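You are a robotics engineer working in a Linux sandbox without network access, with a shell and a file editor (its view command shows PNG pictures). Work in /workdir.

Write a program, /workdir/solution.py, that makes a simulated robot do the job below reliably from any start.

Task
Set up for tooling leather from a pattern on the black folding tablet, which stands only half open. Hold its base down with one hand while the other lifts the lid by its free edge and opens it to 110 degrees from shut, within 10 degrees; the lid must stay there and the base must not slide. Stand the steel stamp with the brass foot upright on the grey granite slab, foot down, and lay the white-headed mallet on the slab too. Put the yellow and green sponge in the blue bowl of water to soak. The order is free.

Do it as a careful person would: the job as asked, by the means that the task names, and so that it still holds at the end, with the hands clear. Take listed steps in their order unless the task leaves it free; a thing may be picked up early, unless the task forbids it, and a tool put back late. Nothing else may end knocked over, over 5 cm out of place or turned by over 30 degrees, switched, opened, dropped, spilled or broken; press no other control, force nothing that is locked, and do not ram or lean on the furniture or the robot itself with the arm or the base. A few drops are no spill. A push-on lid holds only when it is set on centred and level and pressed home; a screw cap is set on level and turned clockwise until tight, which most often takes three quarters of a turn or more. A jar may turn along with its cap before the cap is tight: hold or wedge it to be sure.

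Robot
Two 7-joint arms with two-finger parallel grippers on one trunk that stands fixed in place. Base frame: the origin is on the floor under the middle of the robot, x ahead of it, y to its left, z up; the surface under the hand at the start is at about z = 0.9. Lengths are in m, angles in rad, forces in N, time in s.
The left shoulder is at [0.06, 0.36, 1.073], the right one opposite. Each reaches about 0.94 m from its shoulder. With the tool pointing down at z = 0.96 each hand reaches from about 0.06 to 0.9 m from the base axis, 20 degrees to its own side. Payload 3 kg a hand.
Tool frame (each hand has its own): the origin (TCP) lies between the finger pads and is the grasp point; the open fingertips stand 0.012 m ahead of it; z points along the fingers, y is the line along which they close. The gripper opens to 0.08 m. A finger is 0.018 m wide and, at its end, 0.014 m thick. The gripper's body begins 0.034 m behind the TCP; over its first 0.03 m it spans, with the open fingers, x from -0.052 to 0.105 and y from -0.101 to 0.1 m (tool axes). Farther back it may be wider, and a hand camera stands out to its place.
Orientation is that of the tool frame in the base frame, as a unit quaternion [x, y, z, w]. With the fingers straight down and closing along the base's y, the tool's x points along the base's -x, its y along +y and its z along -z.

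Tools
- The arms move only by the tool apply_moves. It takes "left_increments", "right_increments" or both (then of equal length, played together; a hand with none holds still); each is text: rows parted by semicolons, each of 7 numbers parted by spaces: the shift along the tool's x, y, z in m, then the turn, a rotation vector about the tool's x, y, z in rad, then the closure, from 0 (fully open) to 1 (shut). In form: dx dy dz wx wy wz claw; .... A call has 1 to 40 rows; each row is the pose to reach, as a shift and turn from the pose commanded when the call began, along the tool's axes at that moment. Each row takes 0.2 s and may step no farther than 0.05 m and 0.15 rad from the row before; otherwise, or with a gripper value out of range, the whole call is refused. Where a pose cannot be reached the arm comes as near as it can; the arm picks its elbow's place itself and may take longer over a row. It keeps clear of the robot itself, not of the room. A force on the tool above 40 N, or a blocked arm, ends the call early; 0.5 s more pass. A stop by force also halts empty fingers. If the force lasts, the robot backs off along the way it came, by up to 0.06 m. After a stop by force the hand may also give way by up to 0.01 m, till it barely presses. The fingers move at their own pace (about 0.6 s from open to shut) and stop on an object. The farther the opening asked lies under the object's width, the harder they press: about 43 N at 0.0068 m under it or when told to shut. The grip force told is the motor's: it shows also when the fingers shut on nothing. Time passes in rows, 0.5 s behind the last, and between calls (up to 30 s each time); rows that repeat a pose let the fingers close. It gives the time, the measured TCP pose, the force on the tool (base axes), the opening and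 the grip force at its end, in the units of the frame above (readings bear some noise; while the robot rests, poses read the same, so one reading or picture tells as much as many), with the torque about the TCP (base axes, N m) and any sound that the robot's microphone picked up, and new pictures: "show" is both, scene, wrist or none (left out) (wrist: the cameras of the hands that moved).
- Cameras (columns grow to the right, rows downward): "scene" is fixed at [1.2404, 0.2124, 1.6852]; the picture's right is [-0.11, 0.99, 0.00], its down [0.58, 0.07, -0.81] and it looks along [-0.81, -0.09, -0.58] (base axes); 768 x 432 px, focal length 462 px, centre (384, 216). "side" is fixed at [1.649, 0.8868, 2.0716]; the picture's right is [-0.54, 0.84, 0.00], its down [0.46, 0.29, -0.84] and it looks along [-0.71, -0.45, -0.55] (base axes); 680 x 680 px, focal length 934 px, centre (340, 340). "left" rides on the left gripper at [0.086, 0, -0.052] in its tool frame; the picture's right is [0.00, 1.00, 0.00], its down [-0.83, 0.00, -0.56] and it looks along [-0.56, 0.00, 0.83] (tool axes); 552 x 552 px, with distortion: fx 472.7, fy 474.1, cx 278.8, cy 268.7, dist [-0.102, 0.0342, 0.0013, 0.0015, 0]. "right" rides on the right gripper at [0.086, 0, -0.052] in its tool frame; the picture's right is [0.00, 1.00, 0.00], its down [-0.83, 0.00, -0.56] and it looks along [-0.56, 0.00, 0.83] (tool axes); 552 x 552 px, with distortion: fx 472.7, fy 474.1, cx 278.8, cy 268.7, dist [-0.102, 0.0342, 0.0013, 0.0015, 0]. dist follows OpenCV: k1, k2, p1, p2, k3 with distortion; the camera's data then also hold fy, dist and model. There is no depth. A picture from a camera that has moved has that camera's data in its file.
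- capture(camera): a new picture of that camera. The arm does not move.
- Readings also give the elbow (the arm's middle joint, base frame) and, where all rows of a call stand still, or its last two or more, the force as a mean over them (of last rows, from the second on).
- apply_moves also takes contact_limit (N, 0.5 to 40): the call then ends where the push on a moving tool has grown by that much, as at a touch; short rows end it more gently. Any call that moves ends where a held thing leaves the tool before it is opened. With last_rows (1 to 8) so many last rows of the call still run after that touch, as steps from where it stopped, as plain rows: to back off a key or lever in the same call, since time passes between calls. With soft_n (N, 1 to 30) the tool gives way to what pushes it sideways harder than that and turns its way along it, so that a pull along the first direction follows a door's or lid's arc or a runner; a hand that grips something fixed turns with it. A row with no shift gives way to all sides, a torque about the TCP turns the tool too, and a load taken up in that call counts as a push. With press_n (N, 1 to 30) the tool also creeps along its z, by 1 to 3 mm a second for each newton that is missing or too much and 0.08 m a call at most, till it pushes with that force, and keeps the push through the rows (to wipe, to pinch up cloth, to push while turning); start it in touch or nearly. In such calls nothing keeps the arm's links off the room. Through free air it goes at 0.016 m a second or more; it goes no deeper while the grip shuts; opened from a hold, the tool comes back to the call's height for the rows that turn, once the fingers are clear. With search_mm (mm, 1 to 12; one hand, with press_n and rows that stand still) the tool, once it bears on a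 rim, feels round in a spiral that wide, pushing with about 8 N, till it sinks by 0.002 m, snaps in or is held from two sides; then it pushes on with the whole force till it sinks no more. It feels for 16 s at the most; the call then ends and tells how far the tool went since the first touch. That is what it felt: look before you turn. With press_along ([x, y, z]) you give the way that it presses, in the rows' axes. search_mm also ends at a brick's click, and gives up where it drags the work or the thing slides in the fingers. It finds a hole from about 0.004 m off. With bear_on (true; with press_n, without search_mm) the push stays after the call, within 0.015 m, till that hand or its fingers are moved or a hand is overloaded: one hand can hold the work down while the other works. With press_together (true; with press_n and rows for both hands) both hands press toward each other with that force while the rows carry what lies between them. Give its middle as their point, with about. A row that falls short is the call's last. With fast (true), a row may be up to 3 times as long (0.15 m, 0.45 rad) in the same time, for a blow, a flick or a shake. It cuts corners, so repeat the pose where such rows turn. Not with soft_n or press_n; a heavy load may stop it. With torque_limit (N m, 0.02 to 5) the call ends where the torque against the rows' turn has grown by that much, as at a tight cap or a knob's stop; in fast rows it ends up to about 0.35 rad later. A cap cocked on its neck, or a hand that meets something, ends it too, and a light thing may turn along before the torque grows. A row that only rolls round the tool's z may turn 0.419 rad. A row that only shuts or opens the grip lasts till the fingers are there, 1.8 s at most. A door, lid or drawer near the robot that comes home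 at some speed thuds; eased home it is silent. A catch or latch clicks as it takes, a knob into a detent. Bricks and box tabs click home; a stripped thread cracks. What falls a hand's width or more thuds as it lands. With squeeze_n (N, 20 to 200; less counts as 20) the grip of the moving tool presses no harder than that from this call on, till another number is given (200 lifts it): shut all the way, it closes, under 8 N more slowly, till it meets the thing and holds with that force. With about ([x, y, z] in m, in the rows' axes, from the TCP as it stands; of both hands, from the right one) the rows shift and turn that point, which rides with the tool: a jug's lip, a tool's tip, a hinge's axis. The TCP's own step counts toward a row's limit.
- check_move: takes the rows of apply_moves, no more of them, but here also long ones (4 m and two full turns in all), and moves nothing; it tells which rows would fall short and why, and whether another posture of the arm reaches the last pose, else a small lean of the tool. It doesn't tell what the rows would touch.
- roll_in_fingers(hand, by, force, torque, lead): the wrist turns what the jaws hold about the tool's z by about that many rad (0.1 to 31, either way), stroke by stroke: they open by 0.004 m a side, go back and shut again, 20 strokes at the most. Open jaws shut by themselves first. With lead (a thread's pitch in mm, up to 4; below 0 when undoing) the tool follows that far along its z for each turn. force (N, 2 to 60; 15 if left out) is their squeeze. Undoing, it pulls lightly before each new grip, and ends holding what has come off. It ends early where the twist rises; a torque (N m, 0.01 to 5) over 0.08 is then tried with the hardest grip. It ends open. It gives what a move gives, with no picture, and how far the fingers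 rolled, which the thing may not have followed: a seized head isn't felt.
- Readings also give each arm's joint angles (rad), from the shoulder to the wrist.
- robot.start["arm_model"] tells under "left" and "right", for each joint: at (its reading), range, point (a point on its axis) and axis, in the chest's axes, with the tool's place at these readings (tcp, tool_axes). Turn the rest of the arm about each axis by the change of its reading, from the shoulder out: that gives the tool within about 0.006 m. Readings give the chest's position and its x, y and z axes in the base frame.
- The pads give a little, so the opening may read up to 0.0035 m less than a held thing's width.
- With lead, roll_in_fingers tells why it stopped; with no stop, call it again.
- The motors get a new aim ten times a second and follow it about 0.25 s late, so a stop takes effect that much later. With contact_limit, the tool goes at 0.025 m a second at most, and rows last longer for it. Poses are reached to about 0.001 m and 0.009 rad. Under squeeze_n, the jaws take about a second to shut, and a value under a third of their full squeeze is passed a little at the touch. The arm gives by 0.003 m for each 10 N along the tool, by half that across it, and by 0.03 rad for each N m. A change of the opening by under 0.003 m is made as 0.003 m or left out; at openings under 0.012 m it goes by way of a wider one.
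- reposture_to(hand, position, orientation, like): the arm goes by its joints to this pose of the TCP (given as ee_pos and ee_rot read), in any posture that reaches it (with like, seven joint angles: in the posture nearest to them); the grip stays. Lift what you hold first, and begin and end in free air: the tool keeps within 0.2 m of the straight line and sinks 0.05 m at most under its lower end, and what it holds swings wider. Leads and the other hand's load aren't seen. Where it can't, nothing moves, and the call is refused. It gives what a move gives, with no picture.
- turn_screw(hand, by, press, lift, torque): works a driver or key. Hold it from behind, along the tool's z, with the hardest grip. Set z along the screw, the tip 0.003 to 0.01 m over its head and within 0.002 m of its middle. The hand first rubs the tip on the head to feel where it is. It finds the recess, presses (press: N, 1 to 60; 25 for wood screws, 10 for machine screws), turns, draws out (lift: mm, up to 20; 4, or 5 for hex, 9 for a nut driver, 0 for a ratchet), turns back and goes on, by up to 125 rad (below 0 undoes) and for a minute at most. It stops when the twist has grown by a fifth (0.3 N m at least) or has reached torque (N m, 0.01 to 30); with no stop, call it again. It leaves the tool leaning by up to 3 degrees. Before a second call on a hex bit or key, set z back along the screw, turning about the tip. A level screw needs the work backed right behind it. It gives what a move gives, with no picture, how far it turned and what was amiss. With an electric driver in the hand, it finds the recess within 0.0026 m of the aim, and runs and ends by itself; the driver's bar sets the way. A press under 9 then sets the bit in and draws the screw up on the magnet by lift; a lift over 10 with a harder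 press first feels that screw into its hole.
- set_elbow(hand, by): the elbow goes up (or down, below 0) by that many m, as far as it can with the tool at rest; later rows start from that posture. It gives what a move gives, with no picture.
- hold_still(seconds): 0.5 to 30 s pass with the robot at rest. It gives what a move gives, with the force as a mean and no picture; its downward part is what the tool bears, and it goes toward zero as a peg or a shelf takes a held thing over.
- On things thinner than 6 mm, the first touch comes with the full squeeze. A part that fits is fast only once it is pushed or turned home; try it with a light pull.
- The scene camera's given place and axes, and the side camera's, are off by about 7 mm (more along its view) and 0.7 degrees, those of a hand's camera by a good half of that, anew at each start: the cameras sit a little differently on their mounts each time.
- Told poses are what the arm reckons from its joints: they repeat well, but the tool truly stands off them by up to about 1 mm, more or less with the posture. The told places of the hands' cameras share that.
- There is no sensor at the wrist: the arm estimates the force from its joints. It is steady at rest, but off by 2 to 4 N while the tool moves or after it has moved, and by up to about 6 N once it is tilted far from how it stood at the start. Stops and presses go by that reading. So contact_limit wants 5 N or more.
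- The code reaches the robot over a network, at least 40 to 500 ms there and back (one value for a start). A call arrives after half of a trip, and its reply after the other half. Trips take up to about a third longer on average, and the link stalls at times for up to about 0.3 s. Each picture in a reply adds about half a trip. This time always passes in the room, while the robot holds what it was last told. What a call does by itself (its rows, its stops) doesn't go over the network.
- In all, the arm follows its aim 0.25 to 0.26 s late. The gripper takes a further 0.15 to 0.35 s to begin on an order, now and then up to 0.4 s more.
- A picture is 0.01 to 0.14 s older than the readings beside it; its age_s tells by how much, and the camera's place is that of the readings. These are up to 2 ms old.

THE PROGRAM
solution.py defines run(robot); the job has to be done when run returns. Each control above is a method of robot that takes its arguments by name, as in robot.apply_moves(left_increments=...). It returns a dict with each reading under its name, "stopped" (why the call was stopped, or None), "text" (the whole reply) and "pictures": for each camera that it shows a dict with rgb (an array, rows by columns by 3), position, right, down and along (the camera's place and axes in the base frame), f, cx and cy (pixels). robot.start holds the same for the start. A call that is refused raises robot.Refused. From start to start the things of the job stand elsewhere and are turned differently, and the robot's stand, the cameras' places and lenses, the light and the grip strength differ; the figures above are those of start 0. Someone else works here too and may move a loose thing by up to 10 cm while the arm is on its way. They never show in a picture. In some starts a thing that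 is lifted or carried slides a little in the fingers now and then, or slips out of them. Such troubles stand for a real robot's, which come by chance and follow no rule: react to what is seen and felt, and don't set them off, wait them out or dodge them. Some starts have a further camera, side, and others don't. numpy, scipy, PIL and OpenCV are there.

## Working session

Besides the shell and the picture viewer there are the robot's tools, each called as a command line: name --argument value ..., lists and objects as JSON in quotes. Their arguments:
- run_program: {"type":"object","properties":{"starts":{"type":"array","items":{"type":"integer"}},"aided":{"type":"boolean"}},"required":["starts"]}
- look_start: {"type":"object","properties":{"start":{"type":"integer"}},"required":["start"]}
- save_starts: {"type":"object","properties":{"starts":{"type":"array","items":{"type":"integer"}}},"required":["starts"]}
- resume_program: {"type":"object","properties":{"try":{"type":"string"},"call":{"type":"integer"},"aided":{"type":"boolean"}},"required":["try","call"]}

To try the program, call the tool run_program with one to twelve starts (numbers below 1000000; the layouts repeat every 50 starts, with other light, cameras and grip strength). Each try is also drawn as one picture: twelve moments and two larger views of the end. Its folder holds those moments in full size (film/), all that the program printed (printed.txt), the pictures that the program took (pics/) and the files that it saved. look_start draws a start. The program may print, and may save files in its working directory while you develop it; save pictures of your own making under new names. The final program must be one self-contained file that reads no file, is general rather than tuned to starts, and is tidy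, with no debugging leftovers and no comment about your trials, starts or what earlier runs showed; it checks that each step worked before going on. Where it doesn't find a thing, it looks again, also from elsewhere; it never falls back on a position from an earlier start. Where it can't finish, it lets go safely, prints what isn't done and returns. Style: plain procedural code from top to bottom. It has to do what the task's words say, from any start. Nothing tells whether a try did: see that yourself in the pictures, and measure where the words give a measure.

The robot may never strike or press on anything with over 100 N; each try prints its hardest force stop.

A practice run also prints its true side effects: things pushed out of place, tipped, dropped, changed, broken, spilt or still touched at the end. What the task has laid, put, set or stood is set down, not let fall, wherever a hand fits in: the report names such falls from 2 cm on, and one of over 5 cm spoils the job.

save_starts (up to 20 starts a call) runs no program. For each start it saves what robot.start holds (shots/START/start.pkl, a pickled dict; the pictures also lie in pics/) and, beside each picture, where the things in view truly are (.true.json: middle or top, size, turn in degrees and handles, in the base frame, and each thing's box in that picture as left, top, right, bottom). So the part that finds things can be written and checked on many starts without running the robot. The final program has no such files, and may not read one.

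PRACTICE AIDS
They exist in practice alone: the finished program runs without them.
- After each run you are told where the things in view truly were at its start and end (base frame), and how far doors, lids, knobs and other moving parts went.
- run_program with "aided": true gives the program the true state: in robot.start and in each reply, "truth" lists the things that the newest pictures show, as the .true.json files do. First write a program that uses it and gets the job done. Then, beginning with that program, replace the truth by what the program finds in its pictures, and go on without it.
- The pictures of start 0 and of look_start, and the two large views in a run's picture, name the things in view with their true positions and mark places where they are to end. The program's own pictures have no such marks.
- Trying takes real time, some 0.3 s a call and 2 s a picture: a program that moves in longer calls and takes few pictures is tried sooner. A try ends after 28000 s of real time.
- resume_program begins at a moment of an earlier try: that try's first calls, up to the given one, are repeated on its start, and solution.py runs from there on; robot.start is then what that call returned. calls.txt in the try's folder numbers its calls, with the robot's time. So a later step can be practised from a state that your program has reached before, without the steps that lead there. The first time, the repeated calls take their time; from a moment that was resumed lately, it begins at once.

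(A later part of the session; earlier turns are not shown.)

```bash
cd /workdir/dev/src; cat 10_shapes.py 20_vision.py
```

```text
"""Set up for tooling leather: stamp and mallet onto the slab, sponge into the bowl, tablet open.

The hand cameras survey the table and are calibrated on their own pictures.  Simple solids are
fitted to the outlines of the things; whatever else stands there becomes a map of clutter.
Every arm motion is tried on a model of the arm against these before it is made.
"""
import cv2
import numpy as np
from scipy import ndimage
from scipy.optimize import least_squares
from scipy.spatial.transform import Rotation

HANDS = ("left", "right")
TABLE_Z = 0.9
X, Y, Z = np.eye(3)


# ---------------------------------------------------------------- geometry

def frame(position=(0, 0, 0), turn=(0, 0, 0)):
    """A 4 x 4 pose from a position and a rotation vector."""
    pose = np.eye(4)
    pose[:3, :3] = Rotation.from_rotvec(turn).as_matrix()
    pose[:3, 3] = position
    return pose


def place(pose, points):
    """Points given in the frame of a pose (or of several poses), in the outer frame."""
    return points @ np.swapaxes(pose[..., :3, :3], -1, -2) + pose[..., None, :3, 3]


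def heading(pose):
    return np.arctan2(pose[1, 0], pose[0, 0])


def ramp(value, zero, one):
    return np.clip((value - zero) / (one - zero), 0, 1)


# ---------------------------------------------------------------- the things

def part(centre, half, corner, colour, turn=(0, 0, 0), taper=1.0):
    """A prism with rounded corners along its z; taper scales its lower end."""
    angles = np.radians(np.linspace(0, 90, 6) + np.arange(4)[:, None] * 90).ravel()
    signs = np.repeat([[1, 1], [-1, 1], [-1, -1], [1, -1]], 6, axis=0)
    rim = signs * (np.array(half[:2]) - corner) + corner * np.c_[np.cos(angles), np.sin(angles)]
    points = np.r_[np.c_[rim, np.full(24, half[2])], np.c_[rim * taper, np.full(24, -half[2])]]
    return {"pose": frame(centre, turn), "half": np.array(half), "corner": corner,
            "colour": colour, "points": points}


def rod(centre, radius, length, colour, turn=(0, 0, 0), taper=1.0):
    return part(centre, (radius, radius, length / 2), radius, colour, turn, taper)


HINGE = np.array([-0.099, 0.0, 0.021])      # in the tablet's frame, whose x points to its front
LID_LENGTH = 0.229
SLAB_HALF = np.array([0.14, 0.105])
SLAB_TOP = TABLE_Z + 0.04
SPONGE_HALF = np.array([0.0465, 0.0315, 0.016])
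SPONGE_SEAT = 0.022                         # how high above the table the bowl bears the sponge

PARTS = {
    "tablet": [part((0, 0, 0.006), (0.109, 0.139, 0.006), 0.012, "black"),
               part((LID_LENGTH / 2, 0, 0), (LID_LENGTH / 2, 0.134, 0.005), 0.018, "black")],
    "slab": [part((0, 0, 0.039), (*SLAB_HALF, 0.001), 0.002, "grey"),
             part((0, 0, 0.019), (*SLAB_HALF, 0.019), 0.002, None)],
    "bowl": [rod((0, 0, 0.0285), 0.0655, 0.057, "blue", taper=0.66)],
    "sponge": [part((0, 0, 0), SPONGE_HALF, 0.009, "sponge")],
    "mallet": [rod((0, 0, 0), 0.025, 0.09, "cream", X * np.pi / 2),
               rod((0.085, 0, 0), 0.013, 0.12, "handle", Y * np.pi / 2, taper=0.7),
               rod((0.1925, 0, 0), 0.013, 0.095, "handle", Y * np.pi / 2)],
    "stamp": [rod((0, 0, 0.005), 0.0163, 0.01, "brass"),
              rod((0, 0, 0.052), 0.0075, 0.084, None),
              rod((0, 0, 0.0965), 0.009, 0.005, "white")],
}

# The ways in which each thing can rest on a level top, the usual one first.
RESTS = {
    "tablet": [frame()],
    "slab": [frame()],
    "bowl": [frame()],
    "sponge": [frame(Z * SPONGE_HALF[2]), frame(Z * SPONGE_HALF[1], X * np.pi / 2)],
    "mallet": [frame(Z * 0.025, Y * 0.053)],
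    "stamp": [frame(), frame(Z * 0.017, Y * (np.pi / 2 + 0.095))],
}


def lid_frame(angle):
    """The lid in the tablet's frame: x runs from the hinge to the free edge."""
    return frame(HINGE, -Y * angle)


def solids(thing):
    """Each part of a thing with its pose in the base frame."""
    poses = [thing["pose"]] * len(PARTS[thing["name"]])
    if thing["name"] == "tablet":
        poses[1] = thing["pose"] @ lid_frame(thing["lid"])
    return [(pose @ piece["pose"], piece) for pose, piece in zip(poses, PARTS[thing["name"]])]


def distance_to(thing, points):
    """Signed distance from points to the surface of a thing."""
    nearest = np.inf
    for pose, piece in solids(thing):
        out = np.abs((points - pose[:3, 3]) @ pose[:3, :3]) - piece["half"]
        u, v, w = out[..., 0] + piece["corner"], out[..., 1] + piece["corner"], out[..., 2]
        side = np.hypot(np.maximum(u, 0), np.maximum(v, 0)) + np.minimum(np.maximum(u, v), 0) - piece["corner"]
        nearest = np.minimum(nearest, np.hypot(np.maximum(side, 0), np.maximum(w, 0))
                             + np.minimum(np.maximum(side, w), 0))
    return nearest


# ---------------------------------------------------------------- pictures

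MAP_CORNER = np.array([0.1, -0.9])
MAP_SIZE = np.array([1.0, 1.75])


def map_points(cell, z):
    """A level grid of points over the work area."""
    xs, ys = (MAP_CORNER[k] + np.arange(int(MAP_SIZE[k] / cell)) * cell for k in (0, 1))
    return np.stack(np.broadcast_arrays(xs[:, None], ys[None, :], z), axis=-1)


def project(view, points):
    """Pixels (column, row) of points; those behind the camera fall far outside the picture."""
    local = (points - view["pose"][:3, 3]) @ view["pose"][:3, :3]
    depth = np.maximum(local[..., 2], 1e-3)
    x, y = local[..., 0] / depth, local[..., 1] / depth
    k1, k2, p1, p2, k3 = view["dist"]
    r2 = np.minimum(x * x + y * y, 1.5)
    gain = 1 + r2 * (k1 + r2 * (k2 + r2 * k3))
    return np.stack([x * gain + 2 * p1 * x * y + p2 * (r2 + 2 * x * x),
                     y * gain + p1 * (r2 + 2 * y * y) + 2 * p2 * x * y], axis=-1) * view["focal"] + view["centre"]


def sample(image, pixels):
    """Values of an image at a two-dimensional array of pixels; zero outside the picture."""
    return cv2.remap(image, np.clip(pixels, -9, 9999).astype(np.float32), None, cv2.INTER_LINEAR)


def fill_hull(mask, pixels, value):
    cv2.fillConvexPoly(mask, cv2.convexHull(np.clip(pixels, -5000, 5000).round().astype(np.int32)), value)


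def told_view(reading, hand):
    """A hand camera's picture with its place as the robot tells it."""
    picture = reading["pictures"][hand]
    axes = np.stack([picture["right"], picture["down"], picture["along"]], axis=1)
    smooth = np.log(cv2.GaussianBlur(picture["rgb"].astype(np.float32), (0, 0), 1.0) + 6)
    red, blue = smooth[..., 0] - smooth[..., 1], smooth[..., 2] - smooth[..., 1]
    return {"hand": hand, "pose": frame(picture["position"], Rotation.from_matrix(axes).as_rotvec()),
            "focal": np.array([picture["f"], picture.get("fy", picture["f"])]),
            "centre": np.array([picture["cx"], picture["cy"]]),
            "dist": picture.get("dist", np.zeros(5)), "rgb": picture["rgb"],
            "tones": np.stack([red, -blue - 0.7 * red, smooth[..., 1]], axis=-1),
            "tool": tool_pose(reading, hand), "opening": reading[hand + "_gripper_width"]}


def tool_pose(reading, hand):
    return frame(reading[hand + "_ee_pos"], Rotation.from_quat(reading[hand + "_ee_rot"]).as_rotvec())


def past_fingers(view, margin):
    """1 where the camera sees past its own fingers."""
    mask = np.ones(view["rgb"].shape[:2], np.float32)
    for side in (-1, 1):
        corners = np.array([[x, side * (view["opening"] / 2 + y), z] for x in (-0.011, 0.011)
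                            for y, z in ((-0.001, 0.013), (0.016, 0.013), (-0.001, -0.035), (0.032, -0.035))])
        fill_hull(mask, project(view, place(view["tool"], corners)), 0)
    return cv2.erode(mask, np.ones((margin, margin)))


def wood_tones(view):
    """Redness, yellowness and brightness of the pixels that look like the table's wood."""
    tones = view["tones"][::4, ::4].reshape(-1, 3)
    return tones[(tones[:, 0] > 0.18) & (np.abs(tones[:, 1]) < 0.15)]


def finish_view(view, camera):
    """The view with its camera's calibration applied and its tones taken against the table's wood."""
    wood = wood_tones(view)
    light = np.median(wood[:, 2]) if len(wood) > 2000 else camera["wood"][2]
    return dict(view, pose=view["pose"] @ camera["offset"], valid=past_fingers(view, 11),
                tones=view["tones"] - np.float32([*camera["wood"][:2], light]))


def colourless(red, yellow):
    return ramp(red, -0.12, -0.22) * ramp(red, -0.52, -0.42) * ramp(yellow, 0.25, 0.15)


# How well tones (redness, yellowness, lightness) match each colour, from 0 to 1.
COLOURS = {
    "wood": lambda r, y, l: ramp(r, -0.22, -0.16) * ramp(y - 0.3 * np.maximum(r, 0), 0.15, 0.09) * ramp(l, 0.7, 0.5),
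    "black": lambda r, y, l: colourless(r, y) * ramp(l, 0.5, 0.1),
    "grey": lambda r, y, l: colourless(r, y) * ramp(l, -0.7, -0.1),
    "white": lambda r, y, l: ramp(l, 0.6, 0.95) * ramp(r, -0.1, -0.18) * ramp(y, 0.35, 0.25),
    "cream": lambda r, y, l: ramp(r, -0.12, -0.19) * ramp(y + 0.15 * l, 0.12, 0.19) * ramp(y, 0.35, 0.27),
    "soaked": lambda r, y, l: ramp(r, -0.33, -0.25) * ramp(y, 0.08, 0.14) * ramp(y, 0.5, 0.4),
    "blue": lambda r, y, l: ramp(r, -0.33, -0.47) * ramp(y, 0.45, 0.3),
    "sponge": lambda r, y, l: ramp(y + 0.16 * ramp(r, -0.4, -0.5), 0.3, 0.48) * ramp(r, -0.04, -0.14),
    "brass": lambda r, y, l: ramp(y, 0.12, 0.3) * ramp(r, -0.5, -0.4),
    "handle": lambda r, y, l: ramp(y + 0.15 * l, 0.06, 0.2) * ramp(r, -0.22, -0.14),
}


def match(colour, tones):
    return COLOURS[colour](*np.moveaxis(tones, -1, 0))


# ---------------------------------------------------------------- calibration

def table_features(view):
    """Features of the picture laid flat on the table: places, rays in the camera, descriptors."""
    cell = 0.0012
    pixels = np.concatenate([project(view, strip) for strip in np.array_split(map_points(cell, TABLE_Z), 10)])
    light = np.ascontiguousarray(view["tones"][..., 2])
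    detail = np.clip(128 + 250 * (light - cv2.GaussianBlur(light, (0, 0), 12)), 0, 255).astype(np.uint8)
    flat = sample(detail, pixels)
    mask = cv2.erode((sample(past_fingers(view, 81), pixels) > 0.99).astype(np.uint8), np.ones((15, 15)))
    sift = cv2.SIFT_create(1500, contrastThreshold=0.02)
    upright = {k.pt: cv2.KeyPoint(*k.pt, k.size, 0, k.response, k.octave) for k in sift.detect(flat, mask)}
    keys, descriptors = sift.compute(flat, list(upright.values()))
    if len(keys) < 2:
        return None
    places = np.array([[*(MAP_CORNER + (np.array(k.pt[::-1]) - 0.25) * cell), TABLE_Z] for k in keys])
    return places, (places - view["pose"][:3, 3]) @ view["pose"][:3, :3], descriptors


def calibrate(views):
    """Each camera's offset on its mount (such that rays to one feature meet) and its colour of wood."""
    features = [table_features(view) for view in views]
    pairs, rays = [], []
    for i, one in enumerate(features):
        for j, other in enumerate(features[:i]):
            if one is None or other is None:
                continue
            good = [a for a, b in cv2.BFMatcher().knnMatch(one[2], other[2], 2) if a.distance < 0.7 * b.distance
                    and np.linalg.norm(one[0][a.queryIdx] - other[0][a.trainIdx]) < 0.06]
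            for pair in good[::len(good) // 80 + 1]:
                pairs.append((i, j))
                rays.append((one[1][pair.queryIdx], other[1][pair.trainIdx]))
    if len(pairs) < 150:
        return None
    pairs, rays = np.array(pairs), np.array(rays)
    told = np.array([view["pose"] for view in views])
    which = [HANDS.index(view["hand"]) for view in views]

    def misses(values):
        poses = (told @ np.array([frame(*v) for v in values.reshape(2, 2, 3)])[which])[pairs]
        ways = np.einsum("nkij,nkj->nki", poses[..., :3, :3], rays)
        across = np.cross(ways[:, 0], ways[:, 1])
        gaps = np.sum((poses[:, 1, :3, 3] - poses[:, 0, :3, 3]) * across, axis=1) / np.linalg.norm(across, axis=1)
        return np.r_[gaps, 0.07 * values]

    values = np.zeros(12)
    for scale in (0.003, 0.0007):
        values = least_squares(misses, values, loss="cauchy", f_scale=scale, x_scale=0.01).x
    if np.median(np.abs(misses(values))) > 0.0012:
        return None
    return {hand: {"offset": frame(*offset),
                   "wood": np.median(np.concatenate([wood_tones(v) for v in views if v["hand"] == hand]), axis=0)}
            for hand, offset in zip(HANDS, values.reshape(2, 2, 3))}


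# ---------------------------------------------------------------- finding things

def outline(view, thing):
    """Spots on the outline of a thing in a view: per part, places on the part, pixels and normals."""
    pieces = solids(thing)
    corners = {k: project(view, place(pose, piece["points"])) for k, (pose, piece) in enumerate(pieces)}
    orders = {k: cv2.convexHull(pixels.astype(np.float32), returnPoints=False).ravel()
              for k, pixels in corners.items() if np.abs(pixels).max() < 5000}
    hulls = {k: corners[k][order].astype(np.float32) for k, order in orders.items()}
    found = []
    for k, (pose, piece) in enumerate(pieces):
        if piece["colour"] is None or len(orders.get(k, ())) < 3:
            continue
        ring = np.r_[orders[k], orders[k][0]]
        edges = np.diff(corners[k][ring], axis=0)
        run = np.r_[0, np.cumsum(np.linalg.norm(edges, axis=1))]
        count = int(np.clip(run[-1] / 5, 24, 100))
        along = (np.arange(count) + 0.5) * run[-1] / count
        spots = np.stack([np.interp(along, run, piece["points"][ring, axis]) for axis in range(3)], axis=1)
        normals = edges[np.searchsorted(run, along) - 1] @ [[0, -1], [1, 0]]
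        normals /= np.linalg.norm(normals, axis=1)[:, None]
        pixels = project(view, place(pose, spots))
        free = np.array([all(cv2.pointPolygonTest(hull, (float(u), float(v)), False) < 0
                             for other, hull in hulls.items() if other != k) for u, v in pixels + 2 * normals])
        if free.any():
            found.append((k, spots[free], pixels[free], normals[free]))
    return found


def edge_profiles(view, colour, pixels, normals, reach):
    """How sharply the colour ends at each step of -reach..reach along the normals, and where that is seen."""
    line = pixels[:, None] + np.arange(-reach - 4, reach + 5)[:, None] * normals[:, None]
    profile = match(colour, sample(view["tones"], line))
    kernel = np.array([1, 2, 2, 2, 0, -2, -2, -2, -1]) / 7
    ends = ndimage.correlate1d(profile, kernel, axis=1)[:, 4:-4]
    seen = ndimage.minimum_filter1d(sample(view["valid"], line), 9, axis=1)[:, 4:-4] > 0.99
    return ends * seen, seen


def moved(thing, freedom, values):
    """The thing after a small motion.  A freedom is a frame and the amounts it may move and the lid turn."""
    axes, _ = freedom
    result = dict(thing, pose=axes @ frame(values[:3], values[3:6]) @ np.linalg.inv(axes) @ thing["pose"])
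    if "lid" in thing:
        result["lid"] = thing["lid"] + values[6]
    return result


def on_a_top(thing):
    """The freedom of a thing that rests on something level."""
    return frame(thing["pose"][:3, 3]), np.array([0.05, 0.05, 0, 0, 0, 0.5, 0.5])


def refine(views, thing, freedom, reaches=(0.012, 0.008, 0.005, 0.003, 0.003)):
    """Fit the outline of a thing to the colour edges in the views, and score the fit."""
    start, values = thing, np.zeros(7)
    free = np.flatnonzero(freedom[1])
    for reach_m in reaches:
        nudged = [solids(moved(start, freedom, values + 1e-4 * np.eye(7)[k])) for k in free]
        slopes, offsets, weights = [], [], []
        for view in views:
            scale = view["focal"][0] / np.linalg.norm(thing["pose"][:3, 3] - view["pose"][:3, 3])
            reach = int(reach_m * scale) + 2
            for k, spots, pixels, normals in outline(view, thing):
                ends, _ = edge_profiles(view, PARTS[thing["name"]][k]["colour"], pixels, normals, reach)
                steps = np.arange(-reach, reach + 1)
                best = np.argmax(ends * (1 - 0.4 * (steps / reach) ** 2), axis=1)
                strength = ends[np.arange(len(best)), best]
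                peak = np.maximum(ends - 0.6 * strength[:, None], 0) * (np.abs(steps - steps[best, None]) < 4)
                offset = peak @ steps / (peak.sum(axis=1) + 1e-9) / scale
                offsets.append(offset)
                weights.append(ramp(strength, 0.2, 0.6) / (1 + (2.5 * offset / reach_m) ** 2))
                slopes.append(np.stack([np.sum((project(view, place(pieces[k][0], spots)) - pixels) * normals, axis=1)
                                        for pieces in nudged], axis=1) / scale / 1e-4)
        if not slopes:
            break
        slope, offset, weight = np.concatenate(slopes), np.concatenate(offsets), np.concatenate(weights)
        prior = (0.003 / freedom[1][free]) ** 2
        values[free] += np.linalg.solve(slope.T @ (slope * weight[:, None]) + np.diag(prior),
                                        slope.T @ (weight * offset) - prior * values[free])
        thing = moved(start, freedom, values)
    return dict(thing, score=fit_score(views, thing))


def fit_score(views, thing):
    """From 0 to 1: the share of the outline, colour by colour, that lies on edges of that colour."""
    tally = {piece["colour"]: np.zeros(2) for piece in PARTS[thing["name"]] if piece["colour"]}
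    for view in views:
        for k, _, pixels, normals in outline(view, thing):
            colour = PARTS[thing["name"]][k]["colour"]
            ends, seen = edge_profiles(view, colour, pixels, normals, 2)
            tally[colour] += [ramp(ends.max(axis=1), 0.1, 0.6).mean(), seen[:, 2].mean()]
    return np.mean([hit / max(seen, 0.5) for hit, seen in tally.values()])


def colour_map(views, colour, grid):
    """The share of the views in which each point of a grid shows a colour."""
    total, count = 0, 0.3
    for view in views:
        pixels = project(view, grid)
        valid = sample(view["valid"], pixels)
        total = total + valid * match(colour, sample(view["tones"], pixels))
        count = count + valid
    return total / count


def guesses(views, name, rest, floor, near, count):
    """The poses of a thing at rest at which the views show its colours best within its footprint."""
    cell = 0.004
    upright = {"name": name, "pose": frame(Z * floor) @ rest, "lid": np.pi / 3}
    pieces = [(pose, piece) for pose, piece in solids(upright) if piece["colour"]][:1 if name == "tablet" else None]
    prints = [place(pose, piece["points"]) for pose, piece in pieces]
    maps = [colour_map(views, piece["colour"], map_points(cell, 0.7 * points[:, 2].max() + 0.3 * points[:, 2].min()))
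            for points, (_, piece) in zip(prints, pieces)]
    half = int(max(np.linalg.norm(points[:, :2], axis=1).max() for points in prints) / cell) + 5
    is_round = name in ("bowl", "stamp") and rest[2, 2] > 0.9
    turns = [0.0] if is_round else np.radians(np.arange(0, 180 if name in ("slab", "sponge") else 360, 6))
    scores = np.zeros((len(turns), *maps[0].shape), np.float32)
    for score, turn in zip(scores, turns):
        for points, colours in zip(prints, maps):
            inside = np.zeros((2 * half + 1, 2 * half + 1), np.float32)
            fill_hull(inside, place(frame(turn=Z * turn), points)[:, 1::-1] / cell + half, 1)
            around = cv2.dilate(inside, np.ones((7, 7))) - inside
            score += cv2.filter2D(colours, -1, inside / inside.sum() - around / around.sum(),
                                  borderType=cv2.BORDER_CONSTANT)
    grid = map_points(cell, floor)
    scores[:, grid[..., 0] > 0.92] = -9
    if near is not None:
        scores[:, np.linalg.norm(grid[..., :2] - near[0][:2], axis=-1) > near[1]] = -9
    poses = []
    for _ in range(count):
        t, i, j = np.unravel_index(np.argmax(scores), scores.shape)
        poses.append(frame(grid[i, j], Z * turns[t]) @ rest)
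        scores[np.cos(np.array(turns) - turns[t]) > 0.7, max(i - 6, 0):i + 7, max(j - 6, 0):j + 7] = -9
    return poses


def in_sight(view, point, margin):
    pixel = project(view, point)
    return np.all(pixel > -margin) and np.all(pixel < np.array(view["valid"].shape[::-1]) + margin)


def search(views, name, rests=(0,), floors=(TABLE_Z,), near=None, lids=(np.pi / 3,)):
    """The best fit of a thing anywhere in the views, or within near = (point, radius)."""
    best = {"name": name, "score": 0.0}
    for rest in rests:
        for floor in floors:
            for pose in guesses(views, name, RESTS[name][rest], floor, near, 4):
                seeing = [view for view in views if in_sight(view, pose[:3, 3], 60)]
                for lid in lids:
                    thing = {"name": name, "pose": pose, **({"lid": lid} if name == "tablet" else {})}
                    thing = refine(seeing, thing, on_a_top(thing))
                    best = max(best, thing, key=lambda fit: fit["score"])
    return best
```

```bash
cd /workdir/dev/src; cat 30_clutter.py 40_arm.py
```

```text
# ---------------------------------------------------------------- clutter

CLUTTER_CELL = 0.006
CLUTTER_LEVELS = 46


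def past_things(view, things):
    """1 where the camera sees past its fingers and past all the known things."""
    mask = np.ones_like(view["valid"])
    for thing in things.values():
        for pose, piece in solids(thing):
            pixels = project(view, place(pose, piece["points"]))
            if np.abs(pixels).max() < 5000:
                fill_hull(mask, pixels, 0)
    return view["valid"] * cv2.erode(mask, np.ones((13, 13)))


def map_clutter(views, things):
    """Distances to whatever else stands on the table, and the cells that show bare wood.

    Space is carved away wherever a camera sees through it to the table's wood or a broad white sheet.
    """
    views = [dict(view, valid=past_things(view, things)) for view in views]
    grid = map_points(CLUTTER_CELL, TABLE_Z)
    taken = np.min([distance_to(thing, grid + 0.005 * Z) for thing in things.values()], axis=0) < 0.012
    patches, _ = ndimage.label(ndimage.binary_opening((colour_map(views, "wood", grid) > 0.2) | taken, np.ones((3, 3))))
    table = patches == np.argmax(np.bincount(patches[patches > 0]))
    within_edges = np.zeros(table.shape, np.uint8)
    fill_hull(within_edges, cv2.boxPoints(cv2.minAreaRect(np.argwhere(table & ~taken)[:, ::-1].astype(np.int32))), 1)
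    sheet = ndimage.binary_opening(colour_map(views, "white", grid) > 0.6, np.ones((4, 4)))
    ground = (table | ndimage.binary_dilation(sheet, np.ones((5, 5)))).astype(np.float32)

    carved = np.zeros((*table.shape, CLUTTER_LEVELS), bool)
    covered = np.zeros_like(carved)
    for view in views:
        open_ground = cv2.blur(np.maximum(match("wood", view["tones"]), match("white", view["tones"])), (7, 7))
        open_ground = cv2.morphologyEx(open_ground, cv2.MORPH_OPEN, np.ones((15, 15)))
        eye = view["pose"][:3, 3]
        for level in range(CLUTTER_LEVELS):
            points = grid + Z * level * CLUTTER_CELL
            pixels = project(view, points)
            behind = eye + (points - eye) * (eye[2] - TABLE_Z) / (eye[2] - points[..., 2:])
            on_ground = sample(ground, (behind[..., 1::-1] - MAP_CORNER[::-1]) / CLUTTER_CELL) > 0.5
            seen = sample(view["valid"], pixels) > 0.99
            carved[..., level] |= seen & on_ground & (sample(open_ground, pixels) > 0.5)
            covered[..., level] |= seen
    solid = covered & ~carved
    footprint = solid[..., 0] & ~taken & ndimage.binary_erosion(within_edges, np.ones((9, 9)))
    height = ndimage.grey_opening(solid.sum(axis=-1) * footprint, (3, 3))
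    filled = np.arange(CLUTTER_LEVELS) < height[..., None]
    filled[0, 0, 0] = True
    distance = (ndimage.distance_transform_edt(~filled) - ndimage.distance_transform_edt(filled)) * CLUTTER_CELL
    return {"distance": distance.astype(np.float32), "height": height * CLUTTER_CELL,
            "bare": table & (height == 0) & ((colour_map(views, "wood", grid) > 0.4) | taken)}


def read_map(grid, points):
    """Values of a map of the clutter at points; beyond its borders, those at the border."""
    index = (points - [*MAP_CORNER, TABLE_Z])[..., :grid.ndim] / CLUTTER_CELL
    return ndimage.map_coordinates(grid, np.moveaxis(index, -1, 0), order=1, mode="nearest", output=float)


# ---------------------------------------------------------------- the arm's model
# An aim is a tool pose as six numbers: its place, the tilt of the fingers from straight down
# (a level rotation vector) and its yaw, unwound to suit the wrist.  Paths run straight between aims.

DOWN = np.diag([-1.0, 1.0, -1.0])
SIDE = {"left": 1, "right": -1}
OTHER = {"left": "right", "right": "left"}

# Balls (x, y, z, radius) that make up the gripper's body in the tool frame.
BODY_BALLS = np.array([[x, y, z, 0.02] for x in (-0.012, 0.012) for y in np.linspace(-0.084, 0.084, 7)
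                       for z in (-0.054, -0.085)]
                      + [[-0.034, y, z, 0.02] for y in (-0.008, 0.008) for z in (-0.054, -0.08)]
                      + [[0.05, 0, -0.07, 0.018], [0.088, 0, -0.057, 0.024]])
WRIST_BALLS = np.array([[0, 0, z, 0.052] for z in (-0.135, -0.18, -0.225)]
                       + [[-0.045, y, -0.128, 0.032] for y in (-0.045, 0.045)])
HAND_BULK = np.array([[0, y, -0.066, 0.048] for y in (-0.06, 0, 0.06)]
                     + [[0.08, 0, -0.06, 0.035], [0, 0, -0.015, 0.035]])


def finger_balls(opening):
    return np.array([[0, side * (opening / 2 + y), z, radius] for side in (-1, 1) for y, z, radius in
                     ((0.007, 0.003, 0.009), (0.009, -0.01, 0.01), (0.013, -0.024, 0.013))])


def read_arm(start, hand):
    """The joints' axes and the tool's pose in the base frame, at the start."""
    model = start["arm_model"][hand]
    chest = frame(start["chest position"], Rotation.from_matrix(np.transpose(start["chest axes"])).as_rotvec())
    axes = np.array(model["axis"]) @ chest[:3, :3].T
    return {"at": np.array(model["at"]), "range": np.array(model["range"]),
            "points": place(chest, np.array(model["point"])), "axes": axes / np.linalg.norm(axes, axis=1)[:, None],
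            "tool": chest @ frame(model["tcp"], Rotation.from_matrix(np.transpose(model["tool_axes"])).as_rotvec())}


def arm_chain(arm, joints):
    """Points on the joints' axes, the axes and the tool pose for each row of joint angles."""
    link = np.tile(np.eye(4), (len(joints), 1, 1))
    points, axes = [], []
    for point, axis, angle in zip(arm["points"], arm["axes"], (joints - arm["at"]).T):
        points.append(link[:, :3, :3] @ point + link[:, :3, 3])
        axes.append(link[:, :3, :3] @ axis)
        link[:, :3, :3] = link[:, :3, :3] @ Rotation.from_rotvec(np.outer(angle, axis)).as_matrix()
        link[:, :3, 3] = points[-1] - link[:, :3, :3] @ point
    return np.stack(points, axis=1), np.stack(axes, axis=1), link @ arm["tool"]


def arm_balls(arm, joints):
    """Centres and radii of the balls that make up the arm down to the wrist, and the tool poses."""
    points, axes, tools = arm_chain(arm, joints)
    shoulder, upper, elbow, wrist = (points[:, k] for k in (0, 2, 3, 4))
    forearm = axes[:, 4] * np.sum(axes[:, 4] * (elbow - wrist), axis=1)[:, None]
    balls = [((shoulder + upper) / 2, 0.07), (upper, 0.065)]
    balls += [(wrist + share * forearm, 0.06) for share in (0.25, 0.45, 0.65, 0.85)]
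    for side in (-1, 1):
        balls += [(elbow + 0.05 * side * axes[:, 3], 0.065), (wrist + 0.045 * side * axes[:, 5], 0.058),
                  (wrist + 0.25 * forearm + 0.07 * side * axes[:, 5], 0.04)]
    centres = np.concatenate([np.stack([c for c, _ in balls], axis=1), place(tools, WRIST_BALLS[:, :3])], axis=1)
    return centres, np.r_[[r for _, r in balls], WRIST_BALLS[:, 3]], tools


def arm_bulk(arm, joints):
    """Balls that roughly hold the whole arm with its hand."""
    centres, radii, tools = arm_balls(arm, joints)
    return np.concatenate([centres, place(tools, HAND_BULK[:, :3])], axis=1), np.r_[radii, HAND_BULK[:, 3]]


def gap_between(one, other):
    """The gap between each row of one set of balls and all the balls of another."""
    centres = other[0].reshape(-1, 3)
    radii = np.resize(other[1], len(centres))
    return np.min([(np.linalg.norm(one[0] - c, axis=-1) - one[1]).min(axis=-1) - r for c, r in zip(centres, radii)], axis=0)


def aim_poses(aims):
    flat = np.reshape(aims, (-1, 6))
    turns = Rotation.from_rotvec(flat[:, 3:] * [1, 1, 0]) * Rotation.from_rotvec(flat[:, 3:] * Z)
    poses = np.tile(np.eye(4), (len(flat), 1, 1))
    poses[:, :3, :3], poses[:, :3, 3] = turns.as_matrix() @ DOWN, flat[:, :3]
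    return poses.reshape(*np.shape(aims)[:-1], 4, 4)


def pose_aims(arm, hand, poses, roll=None):
    """Aims for tool poses, with the yaw that brings the last joint nearest to roll (or to mid-range)."""
    flat = np.reshape(poses, (-1, 4, 4))
    across = np.cross(-Z, flat[:, :3, 2])
    sine = np.linalg.norm(across, axis=1)[:, None]
    tilt = across / (sine + 1e-12) * np.arctan2(sine, -flat[:, 2:3, 2])
    level = Rotation.from_rotvec(-tilt).as_matrix() @ flat[:, :3, :3] @ DOWN
    out = flat[:, :3, 3] - 0.2 * flat[:, :3, 2] - arm["points"][0]
    middle = np.arctan2(out[:, 1], out[:, 0]) + SIDE[hand] * (arm["range"][6].mean() if roll is None else roll)
    yaw = middle + (np.arctan2(level[:, 1, 0], level[:, 0, 0]) - middle + np.pi) % (2 * np.pi) - np.pi
    return np.c_[flat[:, :3, 3], tilt[:, :2], yaw].reshape(*np.shape(poses)[:-2], 6)


def aims_for(cell, hand, poses):
    return pose_aims(cell["arms"][hand], hand, poses)


def joints_now(cell, hand):
    return np.array(cell["reading"][hand + "_joint angles"])


def aim_now(cell, hand):
    return pose_aims(cell["arms"][hand], hand, tool_pose(cell["reading"], hand), joints_now(cell, hand)[6])


def raised(aims, by):
    return aims + np.multiply.outer(by, [0, 0, 1, 0, 0, 0])


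def backed(aims, by):
    """Aims drawn back along the fingers."""
    result = np.array(aims, float)
    result[..., :3] -= by * aim_poses(aims)[..., :3, 2]
    return result


def in_steps(paths, stride, turn):
    """Paths (rows of aims) cut into steps."""
    steps = [paths[:, :1]]
    for k in range(paths.shape[1] - 1):
        change = paths[:, k + 1] - paths[:, k]
        count = int(max(np.linalg.norm(change[:, :3], axis=1).max() / stride,
                        np.linalg.norm(change[:, 3:], axis=1).max() / turn)) + 1
        steps.append(paths[:, k, None] + change[:, None] * (np.arange(1, count + 1) / count)[:, None])
    return np.concatenate(steps, axis=1)


def track(arm, joints, poses):
    """The joint angles with which the arm follows rows of poses by the least motion, and its misses."""
    trail, misses = [], []
    for goal in np.swapaxes(poses, 0, 1):
        for _ in range(3):
            points, axes, tools = arm_chain(arm, joints)
            miss = np.c_[goal[:, :3, 3] - tools[:, :3, 3],
                         0.5 * np.cross(tools[:, :3, :3], goal[:, :3, :3], axis=1).sum(axis=2)]
            effects = np.concatenate([np.cross(axes, tools[:, None, :3, 3] - points), axes], axis=2)
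            normal = np.swapaxes(effects, 1, 2) @ effects + 2e-4 * np.eye(6)
            joints = joints + np.clip((effects @ np.linalg.solve(normal, miss[..., None]))[..., 0], -0.3, 0.3)
            joints[:, 3] = np.maximum(joints[:, 3], 0.6)
        trail.append(joints)
        misses.append(np.linalg.norm(miss, axis=1))
    return np.stack(trail, axis=1), np.stack(misses, axis=1)


def gap_to_things(cell, points, leave_out=()):
    """The distance from points to the table's top and the things on it."""
    gap = points[..., 2] - TABLE_Z
    for name, thing in cell["things"].items():
        if name not in leave_out:
            gap = np.minimum(gap, distance_to(thing, points))
    return gap


def gap_to_clutter(cell, points):
    above = np.maximum(points[..., 2] - TABLE_Z - CLUTTER_CELL * CLUTTER_LEVELS, 0)
    return read_map(cell["clutter"]["distance"], points) + above


def crowding(gaps, room):
    """A cost for coming nearer than room, by the worst and the mean along each path."""
    short = np.maximum(1 - gaps / room, 0) ** 2
    return short.max(axis=1) + 2 * short.mean(axis=1)


def keeps(gaps, least, under_way):
    """Whether gaps stay above the least allowed; a path under way need only get no worse than it begins."""
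    return gaps.min(axis=1) > (np.minimum(least, gaps[:, 0] - 0.004) if under_way else least)


def rehearse(cell, hand, paths, opening, held=None, touched=(), room=0.03, under_way=False):
    """Try paths on the arm's model.  Gives their costs (infinite where they fail) and the joint angles.

    Paths under way begin where the hand is and mind the other arm; for others, the way to the first
    aim only sets the posture.  The held thing is no obstacle; the touched things are none to the fingers.
    """
    arm = cell["arms"][hand]
    lead = in_steps(np.stack([np.tile(aim_now(cell, hand), (len(paths), 1)), paths[:, 0]], axis=1), 0.08, 0.3)
    joints = track(arm, np.tile(joints_now(cell, hand), (len(paths), 1)), aim_poses(lead))[0][:, -1]
    trail, misses = track(arm, joints, aim_poses(in_steps(paths, 0.025, 0.15)))
    slack = np.minimum(trail - arm["range"][:, 0], arm["range"][:, 1] - trail).min(axis=2)
    slack = np.minimum(slack, trail[..., 3] - 0.75)
    good = (misses.max(axis=1) < 0.003) & keeps(slack, 0.04, under_way)
    costs = np.where(good, 0.4 * crowding(slack, 0.45), np.inf)
    if not good.any():
        return costs, trail
    joints, shape = trail[good].reshape(-1, 7), (good.sum(), -1)
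    links, link_radii, tools = arm_balls(arm, joints)
    body = np.concatenate([links, place(tools, BODY_BALLS[:, :3])], axis=1)
    body_radii = np.r_[link_radii + 0.005, BODY_BALLS[:, 3]]
    fingers = finger_balls(opening)
    tips = place(tools, fingers[:, :3])
    body_gap = (gap_to_things(cell, body, (held,)) - body_radii).min(axis=1).reshape(shape)
    tip_gap = (gap_to_things(cell, tips, (held, *touched)) - fingers[:, 3]).min(axis=1).reshape(shape)
    clutter_gap = np.minimum((gap_to_clutter(cell, body) - body_radii).min(axis=1),
                             (gap_to_clutter(cell, tips) - fingers[:, 3]).min(axis=1)).reshape(shape)
    costs[good] += crowding(body_gap, room) + crowding(tip_gap, room / 5) + crowding(clutter_gap, room)
    clear = keeps(body_gap, 0.003, under_way) & keeps(tip_gap, 0, under_way)
    if under_way:
        other = arm_bulk(cell["arms"][OTHER[hand]], joints_now(cell, OTHER[hand])[None])
        arm_gap = gap_between(arm_bulk(arm, joints), other).reshape(shape)
        costs[good] += 2 * crowding(arm_gap, 0.09)
        clear &= keeps(arm_gap, 0.025, under_way)
    costs[np.flatnonzero(good)[~clear]] = np.inf
    return costs, trail
```

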